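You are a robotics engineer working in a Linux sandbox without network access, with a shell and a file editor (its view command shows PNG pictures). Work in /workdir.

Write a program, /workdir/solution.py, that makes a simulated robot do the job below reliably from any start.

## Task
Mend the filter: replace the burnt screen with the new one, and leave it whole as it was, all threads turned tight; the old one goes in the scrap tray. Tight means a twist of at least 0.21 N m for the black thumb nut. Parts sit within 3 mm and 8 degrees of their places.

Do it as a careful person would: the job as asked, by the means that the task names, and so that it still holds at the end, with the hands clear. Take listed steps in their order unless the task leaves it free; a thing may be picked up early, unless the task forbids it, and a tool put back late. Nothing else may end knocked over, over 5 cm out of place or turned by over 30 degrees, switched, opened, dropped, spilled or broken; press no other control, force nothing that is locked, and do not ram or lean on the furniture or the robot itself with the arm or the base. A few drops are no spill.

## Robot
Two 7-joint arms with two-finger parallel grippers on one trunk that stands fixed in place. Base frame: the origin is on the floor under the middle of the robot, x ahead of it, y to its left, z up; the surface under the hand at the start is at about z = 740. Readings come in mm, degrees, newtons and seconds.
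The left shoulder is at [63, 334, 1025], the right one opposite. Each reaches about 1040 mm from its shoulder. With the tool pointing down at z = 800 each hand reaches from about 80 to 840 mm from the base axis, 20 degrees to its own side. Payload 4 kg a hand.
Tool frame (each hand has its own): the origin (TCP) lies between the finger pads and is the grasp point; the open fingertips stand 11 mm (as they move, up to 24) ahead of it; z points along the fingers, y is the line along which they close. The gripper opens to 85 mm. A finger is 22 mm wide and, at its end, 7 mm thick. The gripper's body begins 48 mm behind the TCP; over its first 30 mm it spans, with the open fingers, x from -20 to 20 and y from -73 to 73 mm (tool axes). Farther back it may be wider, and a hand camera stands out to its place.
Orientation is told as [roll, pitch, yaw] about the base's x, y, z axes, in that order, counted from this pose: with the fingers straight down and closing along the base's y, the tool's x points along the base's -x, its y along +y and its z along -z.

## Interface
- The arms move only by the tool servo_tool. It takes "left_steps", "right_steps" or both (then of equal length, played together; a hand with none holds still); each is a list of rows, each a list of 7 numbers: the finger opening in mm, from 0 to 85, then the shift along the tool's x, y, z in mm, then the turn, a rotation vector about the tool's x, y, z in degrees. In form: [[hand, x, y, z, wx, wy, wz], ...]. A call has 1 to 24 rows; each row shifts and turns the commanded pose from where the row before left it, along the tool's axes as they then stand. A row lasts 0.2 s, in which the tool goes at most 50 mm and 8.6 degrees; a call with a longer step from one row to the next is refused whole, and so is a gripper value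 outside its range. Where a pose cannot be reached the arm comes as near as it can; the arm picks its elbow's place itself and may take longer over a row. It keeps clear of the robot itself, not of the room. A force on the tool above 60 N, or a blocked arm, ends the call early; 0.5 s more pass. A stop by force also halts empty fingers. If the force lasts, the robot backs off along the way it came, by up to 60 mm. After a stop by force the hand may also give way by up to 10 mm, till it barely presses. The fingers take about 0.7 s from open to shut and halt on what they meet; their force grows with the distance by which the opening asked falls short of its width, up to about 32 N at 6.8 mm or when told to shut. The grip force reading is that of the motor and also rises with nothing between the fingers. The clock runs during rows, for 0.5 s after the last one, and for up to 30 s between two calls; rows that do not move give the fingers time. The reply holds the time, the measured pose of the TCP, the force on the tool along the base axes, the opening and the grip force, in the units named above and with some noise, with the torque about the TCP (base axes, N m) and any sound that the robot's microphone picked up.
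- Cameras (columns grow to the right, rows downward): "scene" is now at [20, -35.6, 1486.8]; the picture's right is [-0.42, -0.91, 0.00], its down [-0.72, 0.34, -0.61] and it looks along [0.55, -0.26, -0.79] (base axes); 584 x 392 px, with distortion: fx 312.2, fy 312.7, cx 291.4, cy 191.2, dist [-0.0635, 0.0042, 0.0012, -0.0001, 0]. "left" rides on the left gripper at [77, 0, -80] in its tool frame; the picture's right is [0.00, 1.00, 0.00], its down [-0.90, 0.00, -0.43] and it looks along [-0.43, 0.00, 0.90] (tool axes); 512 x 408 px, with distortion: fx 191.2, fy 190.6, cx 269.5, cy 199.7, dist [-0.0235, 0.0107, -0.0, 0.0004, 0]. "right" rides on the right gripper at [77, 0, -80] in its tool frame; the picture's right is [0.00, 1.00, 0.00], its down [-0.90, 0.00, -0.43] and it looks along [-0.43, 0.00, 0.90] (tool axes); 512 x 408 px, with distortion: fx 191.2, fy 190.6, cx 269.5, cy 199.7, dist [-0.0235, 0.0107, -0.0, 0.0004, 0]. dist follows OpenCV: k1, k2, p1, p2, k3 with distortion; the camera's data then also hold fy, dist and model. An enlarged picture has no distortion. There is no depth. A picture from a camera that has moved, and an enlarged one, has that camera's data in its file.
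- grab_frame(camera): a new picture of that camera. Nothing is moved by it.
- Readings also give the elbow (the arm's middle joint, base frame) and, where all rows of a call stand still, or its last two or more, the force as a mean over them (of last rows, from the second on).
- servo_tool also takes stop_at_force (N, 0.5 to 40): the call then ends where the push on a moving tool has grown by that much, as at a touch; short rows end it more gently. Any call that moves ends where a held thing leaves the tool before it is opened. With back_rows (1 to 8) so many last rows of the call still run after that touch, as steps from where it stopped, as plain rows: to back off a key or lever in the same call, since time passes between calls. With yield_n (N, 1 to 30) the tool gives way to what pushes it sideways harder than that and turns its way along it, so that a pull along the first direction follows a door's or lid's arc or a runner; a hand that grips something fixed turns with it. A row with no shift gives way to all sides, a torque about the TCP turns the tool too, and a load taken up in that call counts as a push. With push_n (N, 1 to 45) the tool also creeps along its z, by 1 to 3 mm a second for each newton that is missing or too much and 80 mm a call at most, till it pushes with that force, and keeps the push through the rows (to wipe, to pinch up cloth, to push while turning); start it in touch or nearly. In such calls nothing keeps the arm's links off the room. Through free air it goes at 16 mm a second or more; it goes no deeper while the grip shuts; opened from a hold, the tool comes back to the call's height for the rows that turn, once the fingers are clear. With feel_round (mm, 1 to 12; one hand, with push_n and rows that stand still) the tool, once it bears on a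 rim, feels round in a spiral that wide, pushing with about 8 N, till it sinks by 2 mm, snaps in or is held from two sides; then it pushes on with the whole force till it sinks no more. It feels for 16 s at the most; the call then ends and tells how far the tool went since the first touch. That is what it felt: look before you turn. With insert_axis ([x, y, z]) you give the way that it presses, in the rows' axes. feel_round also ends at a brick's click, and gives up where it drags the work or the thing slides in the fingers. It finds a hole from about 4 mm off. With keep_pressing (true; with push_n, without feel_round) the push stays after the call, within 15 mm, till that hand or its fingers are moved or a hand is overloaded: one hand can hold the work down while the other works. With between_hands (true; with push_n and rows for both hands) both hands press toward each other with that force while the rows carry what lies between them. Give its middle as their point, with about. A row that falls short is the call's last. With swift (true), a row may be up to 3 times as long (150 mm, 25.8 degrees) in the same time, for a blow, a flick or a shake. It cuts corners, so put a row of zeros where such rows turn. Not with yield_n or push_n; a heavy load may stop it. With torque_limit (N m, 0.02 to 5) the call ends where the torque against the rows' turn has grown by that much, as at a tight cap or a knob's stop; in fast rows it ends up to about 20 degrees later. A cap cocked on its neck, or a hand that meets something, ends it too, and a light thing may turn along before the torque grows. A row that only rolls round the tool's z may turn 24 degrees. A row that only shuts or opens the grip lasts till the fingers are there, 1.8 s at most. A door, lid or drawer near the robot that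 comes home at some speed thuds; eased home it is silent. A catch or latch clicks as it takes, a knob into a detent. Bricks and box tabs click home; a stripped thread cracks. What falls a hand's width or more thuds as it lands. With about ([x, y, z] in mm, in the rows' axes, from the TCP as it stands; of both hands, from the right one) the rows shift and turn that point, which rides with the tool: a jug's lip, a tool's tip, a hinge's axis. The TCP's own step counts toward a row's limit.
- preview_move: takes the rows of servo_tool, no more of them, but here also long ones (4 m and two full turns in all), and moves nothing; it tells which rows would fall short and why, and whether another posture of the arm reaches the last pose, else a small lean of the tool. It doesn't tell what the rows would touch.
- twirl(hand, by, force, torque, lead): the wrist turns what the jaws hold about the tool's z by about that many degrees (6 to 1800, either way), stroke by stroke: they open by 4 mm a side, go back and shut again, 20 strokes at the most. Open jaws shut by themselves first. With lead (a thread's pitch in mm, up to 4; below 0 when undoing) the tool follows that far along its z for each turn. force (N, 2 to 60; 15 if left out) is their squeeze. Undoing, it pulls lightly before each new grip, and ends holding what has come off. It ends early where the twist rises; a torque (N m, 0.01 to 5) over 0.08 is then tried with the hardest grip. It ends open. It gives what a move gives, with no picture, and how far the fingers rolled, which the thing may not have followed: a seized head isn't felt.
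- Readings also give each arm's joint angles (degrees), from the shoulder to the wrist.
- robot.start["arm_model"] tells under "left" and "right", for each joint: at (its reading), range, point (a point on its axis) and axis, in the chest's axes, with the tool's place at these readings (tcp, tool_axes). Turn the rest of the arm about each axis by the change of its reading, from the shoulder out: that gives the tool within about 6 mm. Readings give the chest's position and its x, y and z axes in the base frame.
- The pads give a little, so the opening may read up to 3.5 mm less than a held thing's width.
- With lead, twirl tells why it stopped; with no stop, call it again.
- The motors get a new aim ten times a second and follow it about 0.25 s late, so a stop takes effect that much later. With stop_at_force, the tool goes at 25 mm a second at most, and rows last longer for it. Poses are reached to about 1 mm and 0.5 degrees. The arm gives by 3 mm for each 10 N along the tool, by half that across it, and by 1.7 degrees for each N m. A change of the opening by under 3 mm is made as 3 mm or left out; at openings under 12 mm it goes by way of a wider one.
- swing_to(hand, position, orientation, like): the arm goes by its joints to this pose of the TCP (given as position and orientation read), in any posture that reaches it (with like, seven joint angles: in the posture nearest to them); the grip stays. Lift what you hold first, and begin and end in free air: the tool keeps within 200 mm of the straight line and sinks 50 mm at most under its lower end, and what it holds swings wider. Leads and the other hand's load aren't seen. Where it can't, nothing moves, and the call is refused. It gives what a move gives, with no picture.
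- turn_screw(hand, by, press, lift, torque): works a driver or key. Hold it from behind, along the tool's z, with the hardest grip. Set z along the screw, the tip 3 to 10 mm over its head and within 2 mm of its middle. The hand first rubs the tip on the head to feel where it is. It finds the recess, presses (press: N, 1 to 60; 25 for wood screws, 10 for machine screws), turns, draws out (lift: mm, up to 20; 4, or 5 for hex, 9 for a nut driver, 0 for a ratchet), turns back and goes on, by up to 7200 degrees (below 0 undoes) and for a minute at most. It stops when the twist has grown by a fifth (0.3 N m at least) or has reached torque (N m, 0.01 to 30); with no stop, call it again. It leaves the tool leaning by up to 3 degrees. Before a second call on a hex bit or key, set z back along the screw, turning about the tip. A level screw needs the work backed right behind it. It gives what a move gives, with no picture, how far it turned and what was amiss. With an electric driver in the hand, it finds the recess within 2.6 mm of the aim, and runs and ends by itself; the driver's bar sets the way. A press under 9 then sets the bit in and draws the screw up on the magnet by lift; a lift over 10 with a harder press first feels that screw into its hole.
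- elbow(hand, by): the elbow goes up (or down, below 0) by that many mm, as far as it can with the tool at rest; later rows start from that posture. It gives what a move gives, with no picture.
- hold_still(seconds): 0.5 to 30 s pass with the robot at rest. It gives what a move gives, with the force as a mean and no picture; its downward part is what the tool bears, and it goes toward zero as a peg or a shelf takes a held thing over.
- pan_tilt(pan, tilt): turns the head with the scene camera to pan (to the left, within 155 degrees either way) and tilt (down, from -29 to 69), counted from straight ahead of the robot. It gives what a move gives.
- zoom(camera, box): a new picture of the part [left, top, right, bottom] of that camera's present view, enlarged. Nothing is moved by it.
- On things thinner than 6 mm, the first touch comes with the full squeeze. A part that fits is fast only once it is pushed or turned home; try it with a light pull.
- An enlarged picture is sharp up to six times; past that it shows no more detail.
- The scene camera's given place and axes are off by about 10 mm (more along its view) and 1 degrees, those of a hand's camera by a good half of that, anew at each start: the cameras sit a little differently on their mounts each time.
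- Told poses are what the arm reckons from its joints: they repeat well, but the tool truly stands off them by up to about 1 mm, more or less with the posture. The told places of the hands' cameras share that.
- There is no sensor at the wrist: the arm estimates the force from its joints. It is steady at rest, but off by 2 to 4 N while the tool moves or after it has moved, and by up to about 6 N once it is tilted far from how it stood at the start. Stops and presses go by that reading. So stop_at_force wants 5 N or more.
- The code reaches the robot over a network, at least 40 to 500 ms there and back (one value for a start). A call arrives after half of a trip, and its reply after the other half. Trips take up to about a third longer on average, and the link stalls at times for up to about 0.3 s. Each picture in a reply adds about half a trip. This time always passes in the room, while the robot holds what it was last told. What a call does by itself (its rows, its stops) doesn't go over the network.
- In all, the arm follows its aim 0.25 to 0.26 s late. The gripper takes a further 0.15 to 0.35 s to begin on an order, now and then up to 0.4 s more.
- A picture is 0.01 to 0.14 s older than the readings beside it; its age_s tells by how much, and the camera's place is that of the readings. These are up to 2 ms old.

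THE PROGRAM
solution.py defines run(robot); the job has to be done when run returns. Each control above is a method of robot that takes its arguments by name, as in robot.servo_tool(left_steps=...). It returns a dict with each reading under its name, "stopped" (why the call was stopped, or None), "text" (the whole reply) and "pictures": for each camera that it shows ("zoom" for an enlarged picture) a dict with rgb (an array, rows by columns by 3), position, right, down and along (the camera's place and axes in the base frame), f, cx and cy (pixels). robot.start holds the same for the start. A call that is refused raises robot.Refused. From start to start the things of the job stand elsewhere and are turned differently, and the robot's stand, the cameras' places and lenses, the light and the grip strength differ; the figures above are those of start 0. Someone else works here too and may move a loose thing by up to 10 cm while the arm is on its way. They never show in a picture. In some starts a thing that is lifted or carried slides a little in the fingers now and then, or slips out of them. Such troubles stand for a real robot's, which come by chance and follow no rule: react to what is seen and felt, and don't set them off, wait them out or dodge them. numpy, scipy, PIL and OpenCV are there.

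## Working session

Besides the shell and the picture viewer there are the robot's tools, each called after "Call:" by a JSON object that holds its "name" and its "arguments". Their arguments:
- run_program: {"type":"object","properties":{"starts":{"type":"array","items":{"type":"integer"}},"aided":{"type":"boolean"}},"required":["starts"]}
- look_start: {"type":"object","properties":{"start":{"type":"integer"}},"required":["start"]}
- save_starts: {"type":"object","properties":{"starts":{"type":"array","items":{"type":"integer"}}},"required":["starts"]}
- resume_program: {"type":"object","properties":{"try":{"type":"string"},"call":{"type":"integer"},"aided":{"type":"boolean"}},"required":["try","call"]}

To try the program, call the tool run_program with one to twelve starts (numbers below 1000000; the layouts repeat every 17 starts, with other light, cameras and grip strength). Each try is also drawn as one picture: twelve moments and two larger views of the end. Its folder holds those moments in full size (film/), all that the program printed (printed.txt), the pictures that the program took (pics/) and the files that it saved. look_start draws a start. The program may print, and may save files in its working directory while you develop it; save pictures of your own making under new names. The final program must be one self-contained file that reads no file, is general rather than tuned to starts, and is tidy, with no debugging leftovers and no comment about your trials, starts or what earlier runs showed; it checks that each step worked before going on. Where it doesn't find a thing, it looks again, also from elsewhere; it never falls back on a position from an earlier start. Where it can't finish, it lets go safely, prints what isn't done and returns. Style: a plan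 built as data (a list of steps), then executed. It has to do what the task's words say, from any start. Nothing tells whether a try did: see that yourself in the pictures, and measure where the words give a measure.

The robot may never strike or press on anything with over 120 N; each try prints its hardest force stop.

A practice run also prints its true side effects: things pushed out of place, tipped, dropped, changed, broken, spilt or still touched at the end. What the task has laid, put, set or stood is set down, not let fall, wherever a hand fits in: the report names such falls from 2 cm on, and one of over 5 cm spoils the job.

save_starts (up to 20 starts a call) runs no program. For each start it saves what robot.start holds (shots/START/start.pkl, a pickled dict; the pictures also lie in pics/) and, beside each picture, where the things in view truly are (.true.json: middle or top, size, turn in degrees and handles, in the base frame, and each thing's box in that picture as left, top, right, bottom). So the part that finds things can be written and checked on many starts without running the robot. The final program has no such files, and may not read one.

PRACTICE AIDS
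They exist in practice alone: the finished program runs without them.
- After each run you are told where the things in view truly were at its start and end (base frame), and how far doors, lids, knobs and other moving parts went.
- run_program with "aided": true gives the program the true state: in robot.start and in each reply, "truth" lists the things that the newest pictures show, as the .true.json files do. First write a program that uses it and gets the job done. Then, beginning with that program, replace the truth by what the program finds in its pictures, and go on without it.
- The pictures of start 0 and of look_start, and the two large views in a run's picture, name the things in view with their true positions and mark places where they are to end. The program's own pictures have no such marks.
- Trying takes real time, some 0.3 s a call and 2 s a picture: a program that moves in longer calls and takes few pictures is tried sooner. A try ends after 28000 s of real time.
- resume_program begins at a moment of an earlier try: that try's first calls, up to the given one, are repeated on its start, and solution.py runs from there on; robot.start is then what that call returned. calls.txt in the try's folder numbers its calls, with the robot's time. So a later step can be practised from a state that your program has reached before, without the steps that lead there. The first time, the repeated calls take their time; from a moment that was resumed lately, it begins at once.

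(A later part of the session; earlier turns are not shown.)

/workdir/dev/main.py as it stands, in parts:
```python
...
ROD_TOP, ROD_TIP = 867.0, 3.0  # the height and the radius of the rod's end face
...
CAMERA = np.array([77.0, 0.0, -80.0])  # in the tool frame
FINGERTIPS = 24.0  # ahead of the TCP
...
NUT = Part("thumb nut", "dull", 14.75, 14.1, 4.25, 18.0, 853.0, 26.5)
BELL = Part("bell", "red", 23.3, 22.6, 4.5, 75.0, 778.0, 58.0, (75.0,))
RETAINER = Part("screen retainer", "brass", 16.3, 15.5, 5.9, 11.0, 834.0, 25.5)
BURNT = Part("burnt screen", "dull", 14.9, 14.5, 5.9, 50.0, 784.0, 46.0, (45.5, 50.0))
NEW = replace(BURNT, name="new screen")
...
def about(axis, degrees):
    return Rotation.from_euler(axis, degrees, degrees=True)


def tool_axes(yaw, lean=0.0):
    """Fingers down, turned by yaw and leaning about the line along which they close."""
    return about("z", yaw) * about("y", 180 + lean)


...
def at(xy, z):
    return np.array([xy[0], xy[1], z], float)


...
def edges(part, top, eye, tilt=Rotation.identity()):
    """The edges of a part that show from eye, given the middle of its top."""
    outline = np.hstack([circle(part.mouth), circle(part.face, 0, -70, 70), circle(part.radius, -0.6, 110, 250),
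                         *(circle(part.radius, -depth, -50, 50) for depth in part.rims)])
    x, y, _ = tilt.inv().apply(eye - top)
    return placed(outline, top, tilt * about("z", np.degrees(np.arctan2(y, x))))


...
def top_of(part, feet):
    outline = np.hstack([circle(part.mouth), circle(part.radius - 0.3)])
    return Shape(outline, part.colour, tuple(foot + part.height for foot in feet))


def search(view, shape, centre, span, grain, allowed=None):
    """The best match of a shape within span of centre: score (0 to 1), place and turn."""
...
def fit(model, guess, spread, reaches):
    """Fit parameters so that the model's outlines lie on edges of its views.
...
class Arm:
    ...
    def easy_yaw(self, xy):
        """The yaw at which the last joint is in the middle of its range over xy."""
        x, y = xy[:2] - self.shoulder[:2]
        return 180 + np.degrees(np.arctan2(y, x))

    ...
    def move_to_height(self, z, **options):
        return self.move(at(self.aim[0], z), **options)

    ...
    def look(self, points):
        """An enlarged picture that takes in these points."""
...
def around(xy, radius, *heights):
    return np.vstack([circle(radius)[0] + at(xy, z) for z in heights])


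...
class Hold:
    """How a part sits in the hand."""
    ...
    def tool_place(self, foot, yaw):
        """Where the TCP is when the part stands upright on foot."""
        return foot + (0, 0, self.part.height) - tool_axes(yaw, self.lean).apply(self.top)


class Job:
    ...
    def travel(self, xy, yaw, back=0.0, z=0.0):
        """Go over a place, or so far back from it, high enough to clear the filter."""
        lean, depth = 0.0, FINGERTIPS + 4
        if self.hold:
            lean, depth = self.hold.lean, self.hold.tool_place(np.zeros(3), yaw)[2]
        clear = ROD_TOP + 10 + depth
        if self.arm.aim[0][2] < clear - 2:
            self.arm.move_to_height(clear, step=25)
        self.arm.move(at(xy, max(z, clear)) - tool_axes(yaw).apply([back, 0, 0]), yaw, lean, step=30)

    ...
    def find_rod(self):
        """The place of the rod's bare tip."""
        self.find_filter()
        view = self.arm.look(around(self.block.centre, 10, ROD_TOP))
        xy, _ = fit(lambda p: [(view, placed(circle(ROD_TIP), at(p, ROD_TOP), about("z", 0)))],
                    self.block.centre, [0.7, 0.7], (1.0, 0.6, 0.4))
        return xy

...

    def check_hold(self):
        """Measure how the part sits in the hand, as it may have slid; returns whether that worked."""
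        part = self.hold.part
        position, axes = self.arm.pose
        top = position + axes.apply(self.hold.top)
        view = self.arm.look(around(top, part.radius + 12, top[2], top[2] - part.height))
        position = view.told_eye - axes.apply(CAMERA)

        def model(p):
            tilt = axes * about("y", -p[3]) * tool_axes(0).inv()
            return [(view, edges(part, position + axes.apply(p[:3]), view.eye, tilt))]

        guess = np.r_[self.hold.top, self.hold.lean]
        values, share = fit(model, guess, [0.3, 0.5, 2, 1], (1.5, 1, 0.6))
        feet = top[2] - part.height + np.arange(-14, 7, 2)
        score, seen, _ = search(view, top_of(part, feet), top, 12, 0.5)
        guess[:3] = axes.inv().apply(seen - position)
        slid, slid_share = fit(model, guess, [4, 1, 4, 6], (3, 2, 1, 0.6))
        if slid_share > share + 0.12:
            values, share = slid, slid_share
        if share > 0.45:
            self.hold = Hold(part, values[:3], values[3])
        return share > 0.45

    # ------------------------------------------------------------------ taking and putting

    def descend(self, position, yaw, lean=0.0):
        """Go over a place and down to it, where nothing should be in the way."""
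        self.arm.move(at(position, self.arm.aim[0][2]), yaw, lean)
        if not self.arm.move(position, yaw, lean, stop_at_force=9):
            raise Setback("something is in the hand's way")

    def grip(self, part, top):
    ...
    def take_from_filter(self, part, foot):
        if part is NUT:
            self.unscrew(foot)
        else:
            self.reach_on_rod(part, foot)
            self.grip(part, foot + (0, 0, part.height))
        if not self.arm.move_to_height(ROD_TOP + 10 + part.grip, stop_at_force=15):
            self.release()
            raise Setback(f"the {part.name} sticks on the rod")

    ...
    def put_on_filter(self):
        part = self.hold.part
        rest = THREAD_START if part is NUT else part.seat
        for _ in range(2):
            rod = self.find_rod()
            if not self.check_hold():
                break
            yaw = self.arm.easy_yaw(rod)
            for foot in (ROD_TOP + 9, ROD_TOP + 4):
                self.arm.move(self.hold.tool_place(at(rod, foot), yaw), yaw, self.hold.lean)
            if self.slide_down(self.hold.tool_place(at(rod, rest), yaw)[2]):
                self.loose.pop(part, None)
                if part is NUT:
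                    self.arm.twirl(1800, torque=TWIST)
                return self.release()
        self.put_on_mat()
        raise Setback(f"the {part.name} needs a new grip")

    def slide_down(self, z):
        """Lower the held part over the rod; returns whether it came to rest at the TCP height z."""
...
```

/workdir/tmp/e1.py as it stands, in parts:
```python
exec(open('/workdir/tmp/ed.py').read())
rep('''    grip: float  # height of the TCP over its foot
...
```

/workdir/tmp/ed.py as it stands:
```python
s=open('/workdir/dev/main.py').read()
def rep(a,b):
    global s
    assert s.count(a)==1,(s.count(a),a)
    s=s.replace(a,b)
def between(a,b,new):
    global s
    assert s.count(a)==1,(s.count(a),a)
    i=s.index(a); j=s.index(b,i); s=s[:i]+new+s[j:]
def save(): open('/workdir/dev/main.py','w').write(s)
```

```bash
cd /workdir && cat > tmp/e2.py <<'E'
exec(open('/workdir/tmp/ed.py').read())
between('''    def check_hold(self):''','''    # ------------------------------------------------------------------ taking and putting''','''    def check_hold(self):
        """Measure how the part sits in the hand, as it may have slid; returns whether that worked."""
        part = self.hold.part
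        position, axes = self.arm.pose
        top = position + axes.apply(self.hold.top)
        foot, slack = top[2] - part.height, FINGERTIPS - self.hold.top[2]
        view = self.arm.look(around(top, part.radius + 9, top[2], foot - slack))
        position = view.told_eye - axes.apply(CAMERA)

        def model(p):
            tilt = axes * about("y", -p[3]) * tool_axes(0).inv()
            return [(view, edges(part, position + axes.apply(p[:3]), view.eye, tilt))]

        guess = np.r_[self.hold.top, self.hold.lean]
        values, share = fit(model, guess, [0.3, 0.5, 2, 0.1], (1.5, 1, 0.6))
        _, seen, _ = search(view, top_of(part, foot + np.arange(-slack, 9, 1.5)), top, 10, 0.5)
        guess[:3] = axes.inv().apply(seen - position)
        for spread in ([0.5, 1, 4, 0.1], [4, 1, 4, 6]):
            slid, slid_share = fit(model, guess, spread, (2, 1, 0.6))
            if slid_share > share + 0.1:
                values, share = slid, slid_share
        if share > 0.45:
            self.hold = Hold(part, values[:3], values[3])
        return share > 0.45

''')
save()
E
python tmp/e2.py; cat > tmp/h.py <<'E'
exec(open('/workdir/tmp/rv.py').read().split("if __name__")[0])
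import re, main, types
P={'thumb nut':NUT,'bell':BELL,'screen retainer':RETAINER,'burnt screen':BURNT,'new screen':NEW}
cam=np.array([[0,1,0],[-0.9033,0,-0.429],[-0.429,0,0.9033]]).T
shares=[]
_fit=main.fit
def fit2(*a):
    r=_fit(*a); shares.append(r); return r
main.fit=fit2
def cases(pat):
  for d in sorted(glob.glob(f'/workdir/runs/{pat}')):
    run=d.split('/')[-1]; L=open(d+'/log.txt').read().split('\n')
    for i,l in enumerate(L):
        m=re.search(r'> transfer ([a-z ]+),',l)
        if m: part=P[m[1]]
        if '> check_hold' in l:
            tr=None
            for k in L[i+1:i+4]:
                if 'HELD' in k: tr=np.array(re.search(r'HELD \[(.*?)\]',k)[1].split(),float)-(0,0,part.height/2)
                m=re.search(r'#(\d+) *< fit fn, \[(.*?)\]',k)
                if m: yield run,int(m[1]),part,np.array(m[2].split(),float),tr; break
def hold(run,n,part,g):
    v=view(run,n); axes=Rotation.from_matrix(v.told_axes@np.linalg.inv(cam))
    j=Job.__new__(Job); j.arm=types.SimpleNamespace(pose=(v.told_eye-axes.apply(CAMERA),axes),look=lambda p:v); j.hold=Hold(part,g[:3].copy(),g[3])
    shares.clear(); ok=j.check_hold(); return ok,j.hold
if __name__=='__main__':
  from collections import defaultdict
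  R=defaultdict(list)
  for run,n,part,g,tr in cases(sys.argv[1]):
    ok,h=hold(run,n,part,g); d=np.r_[h.top,h.lean]-g; s=[round(x[1],2) for x in shares]
    # a pretended slide: the guess lies higher than the part
    g2=np.r_[h.top,0]-(0,0,9,0); ok2,h2=hold(run,n,part,g2); e=np.r_[h2.top,h2.lean]-np.r_[h.top,h.lean]
    R[part.name].append(np.r_[d,s[0],e])
    if not ok or abs(d[0])>.6 or abs(d[2])>2.2 or abs(d[3])>.6 or not ok2 or abs(e[0])>1 or abs(e[2])>2 or abs(e[3])>.8: print(run,n,part.name,ok,'d',d,s,'truth',None if tr is None else tr-h.top,'pretend',ok2,e)
  for k,v in R.items(): v=np.array(v); print(k,len(v),'mean',v.mean(0),'sd',v.std(0),'minshare',v[:,4].min())
E
time python tmp/h.py '0[01][09]_start*'
```

```text
009_start0 126 new screen True d [ 0.19  0.16  0.28 -0.01] [np.float32(0.98), np.float32(0.98), np.float32(0.94)] truth [-0.2  -0.29  0.27] pretend True [-2.11 -0.11  1.92  0.02]
009_start0 152 screen retainer True d [ 0.02  0.18 -0.23 -0.  ] [np.float32(0.96), np.float32(0.96), np.float32(0.95)] truth [ 0.15 -1.25 -0.18] pretend True [ 1.21  0.02 -1.48 -0.01]
009_start0 173 bell True d [ 0.71  0.15 -0.07 -0.29] [np.float32(0.84), np.float32(0.7), np.float32(0.98)] truth [-0.31 -0.25  0.33] pretend True [-0.  0.  0.  0.]
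009_start0 195 thumb nut True d [ 0.05 -0.03 -0.65  0.01] [np.float32(0.91), np.float32(0.84), np.float32(0.89)] truth [ 0.07 -0.07  0.82] pretend True [ 2.3   0.1  -2.46 -0.01]
009_start12 146 screen retainer True d [0.13 0.21 0.47 0.01] [np.float32(0.99), np.float32(0.88), np.float32(0.98)] truth [ 0.84 -1.33 -1.64] pretend True [ 2.27 -0.15 -2.67 -0.02]
009_start12 189 thumb nut True d [0.2  0.2  1.17 0.01] [np.float32(0.98), np.float32(0.99), np.float32(0.98)] truth [ 0.48 -0.7  -0.76] pretend True [ 2.45 -0.13 -2.67 -0.02]
009_start5 49 thumb nut True d [ 0.16 -0.09  1.89  0.01] [np.float32(0.96), np.float32(0.96), np.float32(0.96)] truth [-0.49  0.63 -0.39] pretend True [-1.33 -0.02  1.47  0.  ]
009_start5 67 bell True d [-0.29 -0.16  0.65  0.01] [np.float32(0.92), np.float32(0.92), np.float32(0.99)] truth [-1.62  0.58  0.32] pretend True [-1.38 -0.06  1.16 -0.02]
009_start5 85 screen retainer True d [ 0.06 -0.08  1.73 -0.  ] [np.float32(1.0), np.float32(1.0), np.float32(1.0)] truth [ 0.39  0.23 -0.35] pretend True [-1.37 -0.03  1.58  0.01]
009_start5 132 new screen True d [ 0.1  -0.16 -0.22  0.  ] [np.float32(0.99), np.float32(0.87), np.float32(0.85)] truth [-1.    0.3   0.87] pretend True [-1.45 -0.06  1.41  1.78]
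009_start5 197 thumb nut True d [ 0.05  0.14 -0.08  0.01] [np.float32(0.96), np.float32(0.95), np.float32(0.96)] truth [-0.24 -0.13  0.72] pretend True [ 1.99 -0.04 -2.11 -0.01]
009_start9 49 thumb nut True d [ 0.08 -0.03 -1.61  0.01] [np.float32(0.97), np.float32(0.97), np.float32(0.97)] truth [-0.3   0.33  0.01] pretend True [-1.79  0.17  1.94  0.  ]
009_start9 103 burnt screen True d [ 0.09 -0.01  0.25  0.01] [np.float32(0.77), np.float32(0.63), np.float32(0.75)] truth [-0.07 -0.28  0.09] pretend True [-1.63 -0.03  1.68 -0.02]
009_start9 124 new screen True d [ 0.21 -0.09  0.52 -0.  ] [np.float32(0.97), np.float32(0.97), np.float32(0.97)] truth [-0.85 -0.67  0.05] pretend True [-1.24  0.13  1.24  1.95]
009_start9 146 screen retainer True d [ 0.04 -0.01  0.63 -0.  ] [np.float32(0.97), np.float32(0.98), np.float32(0.97)] truth [ 0.52  0.11 -0.18] pretend True [-1.48  0.13  1.62  0.01]
010_start1 112 burnt screen True d [-0.13 -0.04  0.27  0.03] [np.float32(0.88), np.float32(0.84), np.float32(0.87)] truth [ 0.7   0.42 -0.66] pretend True [-1.38 -0.1   1.3  -0.03]
010_start1 156 screen retainer True d [-0.11  0.03  0.3  -0.01] [np.float32(0.97), np.float32(0.97), np.float32(0.97)] truth [-0.07  0.59 -1.96] pretend True [ 1.61 -0.02 -1.91 -0.  ]
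010_start10 55 thumb nut True d [ 0.13 -0.06  0.61  0.01] [np.float32(0.97), np.float32(0.99), np.float32(0.94)] truth [ 0.79  0.14 -0.21] pretend True [ 2.94 -0.02 -3.02 -0.01]
010_start10 93 screen retainer True d [ 0.05 -0.09 -0.01 -0.  ] [np.float32(0.98), np.float32(0.94), np.float32(0.99)] truth [ 1.42  0.28 -0.51] pretend True [ 2.19  0.01 -2.59 -0.01]
010_start10 112 burnt screen True d [ 0.15 -0.13  0.4   0.  ] [np.float32(0.91), np.float32(0.8), np.float32(0.9)] truth [ 0.01  0.52 -0.28] pretend True [-1.31 -0.09  1.24 -0.01]
010_start10 133 new screen True d [ 0.   -0.05  0.46  0.02] [np.float32(0.97), np.float32(0.86), np.float32(0.87)] truth [-0.8  -0.34  0.12] pretend True [-2.08  0.07  1.95 -0.01]
010_start10 156 new screen True d [-0.06 -0.01 -0.83  0.04] [np.float32(0.97), np.float32(0.96), np.float32(0.94)] truth [-1.16 -0.1   0.39] pretend True [-1.06  0.03  0.84 -0.46]
010_start11 56 thumb nut True d [0.01 0.09 0.28 0.  ] [np.float32(1.0), np.float32(1.0), np.float32(0.99)] truth [-0.19 -0.63  0.22] pretend True [ 1.44 -0.04 -1.5  -0.01]
010_start11 94 screen retainer True d [-0.08  0.06  0.15 -0.01] [np.float32(0.97), np.float32(0.92), np.float32(0.98)] truth [ 0.48 -0.18 -0.21] pretend True [-2.14  0.22  2.37  0.01]
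010_start11 113 burnt screen True d [-0.14  0.12  3.2   0.03] [np.float32(0.79), np.float32(0.83), np.float32(0.8)] truth [-0.32  0.08  0.74] pretend True [-1.62 -0.1   1.66 -0.04]
010_start11 134 new screen True d [ 0.18  0.11  0.15 -0.02] [np.float32(0.95), np.float32(0.95), np.float32(0.83)] truth [ 0.2  -0.52 -0.64] pretend True [-1.52  0.05  1.43  1.74]
010_start11 210 thumb nut True d [ 0.04 -0.01  0.55  0.  ] [np.float32(0.98), np.float32(0.94), np.float32(0.98)] truth [-1.02 -0.2  -0.25] pretend True [-2.12  0.15  2.14  0.01]
010_start13 57 thumb nut True d [0.14 0.16 0.28 0.01] [np.float32(0.96), np.float32(0.91), np.float32(0.94)] truth [ 1.14 -0.67 -1.48] pretend True [ 3.38 -0.13 -3.13 -0.02]
010_start13 95 screen retainer True d [ 0.07  0.11 -0.02  0.  ] [np.float32(0.96), np.float32(0.96), np.float32(0.96)] truth [ 1.68  0.81 -1.39] pretend True [-1.3   0.02  1.19  0.01]
010_start13 135 new screen True d [0.19 0.12 0.04 0.01] [np.float32(0.97), np.float32(0.97), np.float32(0.9)] truth [ 1.05 -0.48 -1.26] pretend True [ 1.01  0.01 -0.76  0.76]
010_start14 95 screen retainer True d [-0.01  0.01  0.4  -0.01] [np.float32(0.92), np.float32(0.87), np.float32(0.91)] truth [ 0.75 -0.12  0.32] pretend True [-1.83  0.    1.97  0.01]
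010_start14 135 new screen True d [0.18 0.06 0.57 0.01] [np.float32(0.88), np.float32(0.52), np.float32(0.78)] truth [-0.32  0.22 -0.  ] pretend True [-1.07 -0.1   1.05  1.86]
010_start14 158 screen retainer True d [-0.11  0.04  0.24 -0.01] [np.float32(0.92), np.float32(0.77), np.float32(0.91)] truth [-0.64 -0.63 -0.01] pretend True [-2.32 -0.14  2.62  0.01]
010_start14 203 thumb nut True d [ 0.06 -0.23 -0.29  0.01] [np.float32(1.0), np.float32(0.82), np.float32(0.98)] truth [ 0.22  0.09 -0.09] pretend True [-1.07 -0.01  1.12  0.  ]
010_start15 144 new screen True d [ 0.21 -0.02  0.16 -0.02] [np.float32(0.99), np.float32(0.66), np.float32(0.88)] truth [-0.91  0.42 -0.  ] pretend True [-2.25  0.07  2.21  0.03]
010_start15 212 thumb nut True d [-0.02 -0.21 -0.51 -0.  ] [np.float32(0.98), np.float32(0.81), np.float32(0.97)] truth [-0.46  0.7   0.46] pretend True [-1.76  0.05  2.07  1.7 ]
010_start15 238 thumb nut True d [-0.1   0.31 -0.18 -0.01] [np.float32(0.99), np.float32(0.87), np.float32(0.99)] truth [-0.1   0.69  1.13] pretend True [-2.91  0.07  3.32  0.05]
010_start16 55 thumb nut True d [ 0.16 -0.18  0.42  0.01] [np.float32(0.96), np.float32(0.96), np.float32(0.97)] truth [-0.58  0.11  0.98] pretend True [-1.21 -0.06  1.3  -0.  ]
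010_start16 156 new screen True d [ 0.31 -0.11 -1.01 -0.01] [np.float32(0.98), np.float32(0.95), np.float32(0.94)] truth [ 0.09  0.11 -0.82] pretend True [ 1.42 -0.04 -1.43  0.45]
010_start2 58 thumb nut True d [ 0.16 -0.2   0.87  0.01] [np.float32(0.98), np.float32(0.8), np.float32(0.98)] truth [-0.51  0.94 -0.47] pretend True [ 0.32 -0.05 -0.41  1.11]
010_start2 218 thumb nut True d [ 0.14 -0.    0.32  0.01] [np.float32(0.97), np.float32(0.91), np.float32(0.97)] truth [-0.42  0.39 -0.29] pretend True [-1.44  0.08  1.65 -0.  ]
010_start4 55 thumb nut True d [ 0.11 -0.03  0.49  0.01] [np.float32(0.91), np.float32(0.96), np.float32(0.91)] truth [ 0.11  0.08 -0.49] pretend True [ 1.39  0.02 -1.66 -0.01]
010_start4 93 screen retainer True d [-0.03 -0.01  0.46 -0.01] [np.float32(0.96), np.float32(0.89), np.float32(0.96)] truth [ 0.33 -0.76  0.04] pretend True [-2.16 -0.1   2.67  0.01]
010_start4 144 new screen True d [ 0.34 -0.05  1.65 -0.03] [np.float32(0.99), np.float32(0.86), np.float32(0.87)] truth [ 0.47 -0.48  0.04] pretend True [-0.55 -0.02  0.72  1.58]
010_start4 212 thumb nut True d [ 0.14 -0.04  0.27  0.01] [np.float32(0.95), np.float32(0.99), np.float32(0.97)] truth [ 0.19  0.32 -0.46] pretend True [ 2.26  0.03 -2.76 -0.01]
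010_start6 95 screen retainer True d [-0.02  0.25  0.73 -0.01] [np.float32(0.96), np.float32(0.79), np.float32(0.96)] truth [-0.48  0.41  0.39] pretend True [-1.82 -0.05  2.06  0.01]
010_start6 135 new screen True d [-1.02  0.2  24.05  0.01] [np.float32(0.29), np.float32(0.84), np.float32(0.89)] truth None pretend True [ 1.41  0.03 -1.69 -0.03]
010_start6 161 new screen True d [-4.66 -0.02 -1.4   0.03] [np.float32(0.28), np.float32(0.87), np.float32(0.97)] truth [ 0.67 -0.19 -0.57] pretend True [ 1.31 -0.   -1.34  1.03]
010_start7 55 thumb nut True d [ 0.2  -0.03  0.98  0.01] [np.float32(0.98), np.float32(0.78), np.float32(0.98)] truth [-0.34 -0.18  0.32] pretend True [ 0.42 -0.02 -0.42  0.92]
010_start7 93 screen retainer True d [-0.06 -0.04  0.38 -0.01] [np.float32(1.0), np.float32(0.6), np.float32(1.0)] truth [-0.67  0.18  0.38] pretend True [-1.83  0.06  1.95  0.02]
010_start8 55 thumb nut True d [ 0.2  -0.14  1.29  0.01] [np.float32(0.98), np.float32(0.98), np.float32(0.98)] truth [-0.1  -0.34  0.61] pretend True [ 0.16 -0.01 -0.17  1.02]
010_start8 212 thumb nut True d [ 0.07 -0.3  -0.16  0.01] [np.float32(0.95), np.float32(0.85), np.float32(0.95)] truth [-0.4  -0.35  0.5 ] pretend True [-2.27  0.09  2.52  0.  ]
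thumb nut 27 mean [ 0.1   0.01  0.24  0.01  0.97  0.11  0.01 -0.09  0.19] sd [0.08 0.16 0.9  0.01 0.02 1.68 0.07 1.81 0.44] minshare 0.9100000262260437
bell 26 mean [ 0.14 -0.04  0.32 -0.02  0.97 -0.05 -0.    0.04 -0.05] sd [0.17 0.14 0.37 0.06 0.03 0.37 0.02 0.31 0.14] minshare 0.8399999737739563
screen retainer 28 mean [-0.    0.04  0.4  -0.    0.97 -0.41  0.    0.45 -0.08] sd [0.07 0.19 0.53 0.   0.03 1.23 0.07 1.42 0.17] minshare 0.8799999952316284
burnt screen 15 mean [ 0.07 -0.02  0.55  0.01  0.84 -0.41 -0.02  0.42  0.01] sd [0.09 0.14 0.83 0.01 0.07 0.74 0.05 0.74 0.07] minshare 0.6499999761581421
new screen 19 mean [-0.14 -0.01  1.33  0.    0.9  -0.46  0.    0.42  0.55] sd [1.1  0.1  5.4  0.02 0.21 1.17 0.06 1.14 0.81] minshare 0.2800000011920929
real	0m33.475s
user	0m32.861s
sys	0m0.543s
```

```bash
cd /workdir && cat > tmp/e3.py <<'E'
exec(open('/workdir/tmp/ed.py').read())
between('''        guess = np.r_[self.hold.top, self.hold.lean]''','''    # ------------------------------------------------------------------ taking and putting''','''        shape = top_of(part, foot + np.arange(-slack, 12))
        hold, least = None, 0.45
        for span, spread in ((0, [0.3, 0.5, 3, 0.1]), (10, [4, 1, 4, 6])):  # slid along its axis, or anyhow
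            _, seen, _ = search(view, shape, top, span, 0.5)
            values, share = fit(model, np.r_[axes.inv().apply(seen - position), self.hold.lean], spread, (2, 1, 0.6))
            if share > least:
                hold, least = Hold(part, values[:3], values[3]), share + 0.15
        self.hold = hold or self.hold
        return hold is not None

''')
save()
E
python tmp/e3.py; sed -i 's/round(x\[1\],2)/round(float(x[1]),2)/' tmp/h.py; time python tmp/h.py '0[01][09]_start*'
```

```text
009_start12 85 screen retainer True d [0.07 0.2  2.21 0.  ] [0.97, 0.96] truth [ 1.06 -0.18 -0.74] pretend True [ 0.05  0.01 -0.07 -0.  ]
010_start11 113 burnt screen True d [-0.17  0.12  3.25  0.03] [0.81, 0.79] truth [-0.29  0.08  0.69] pretend True [-0.12  0.01  0.12 -0.  ]
010_start15 55 thumb nut True d [ 0.08  0.01 -2.26  0.  ] [0.97, 0.97] truth [-0.23 -0.17 -0.04] pretend True [ 0.06 -0.   -0.07 -0.  ]
010_start16 156 new screen True d [ 0.38 -0.12 -1.09 -0.01] [0.98, 0.84] truth [ 0.02  0.12 -0.74] pretend True [-0.35 -0.06 -0.04 -1.47]
010_start6 135 new screen True d [ 0.32  0.21 22.48 -0.03] [0.93, 0.93] truth None pretend True [ 0.22  0.01 -0.33  0.01]
010_start6 161 new screen True d [-2.99 -0.03 -3.15  1.44] [0.73, 0.97] truth [-1.   -0.18  1.18] pretend True [ 0.02 -0.01 -0.07 -0.37]
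thumb nut 27 mean [ 0.09  0.01  0.26  0.01  0.97  0.1   0.   -0.11  0.  ] sd [0.07 0.16 0.93 0.01 0.02 0.07 0.01 0.08 0.01] minshare 0.91
bell 26 mean [ 0.12 -0.04  0.34 -0.01  0.96  0.09 -0.   -0.07  0.  ] sd [0.13 0.14 0.37 0.02 0.04 0.1  0.01 0.08 0.01] minshare 0.84
screen retainer 28 mean [-0.01  0.05  0.42 -0.    0.97 -0.01  0.    0.01  0.02] sd [0.07 0.19 0.55 0.   0.02 0.06 0.01 0.07 0.09] minshare 0.88
burnt screen 15 mean [ 0.06 -0.02  0.57  0.01  0.84  0.06  0.   -0.06  0.  ] sd [0.1  0.14 0.84 0.01 0.07 0.07 0.02 0.07 0.  ] minshare 0.65
new screen 19 mean [ 0.01 -0.01  1.15  0.08  0.95  0.08 -0.   -0.12 -0.13] sd [0.72 0.11 5.11 0.32 0.06 0.14 0.02 0.11 0.34] minshare 0.73
real	0m49.214s
user	0m48.882s
sys	0m0.443s
```

```bash
cd /workdir && cat > tmp/e4.py <<'E'
exec(open('/workdir/tmp/ed.py').read())
between('''        """Go over a place, or so far back from it, high enough to clear the filter."""''','''        if self.arm.aim[0][2] < clear - 2:''','''        """Go over a place, or so far back from it, so high that even a sliding part clears the filter."""
        lean, depth = (self.hold.lean, self.hold.part.height + 4) if self.hold else (0.0, 14.0)
        clear = ROD_TOP + FINGERTIPS + depth
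''')
between('''            rod = self.find_rod()
''','''            if self.slide_down(''','''            rod = self.find_rod()
            yaw = self.arm.easy_yaw(rod)
            self.travel(rod, yaw)
            if not self.check_hold():
                break
            for foot in (ROD_TOP + 9, ROD_TOP + 4):
                self.descend(self.hold.tool_place(at(rod, foot), yaw), yaw, self.hold.lean)
''')
rep('''        if not self.arm.move_to_height(ROD_TOP + 10 + part.grip, stop_at_force=15):''','''        if not self.arm.move_to_height(ROD_TOP + FINGERTIPS + part.height + 4, stop_at_force=15):''')
save()
E
python tmp/e4.py; cat dev/main.py dev/harness.py > solution.py; python -c "import solution"
```

```text
(no output)
```

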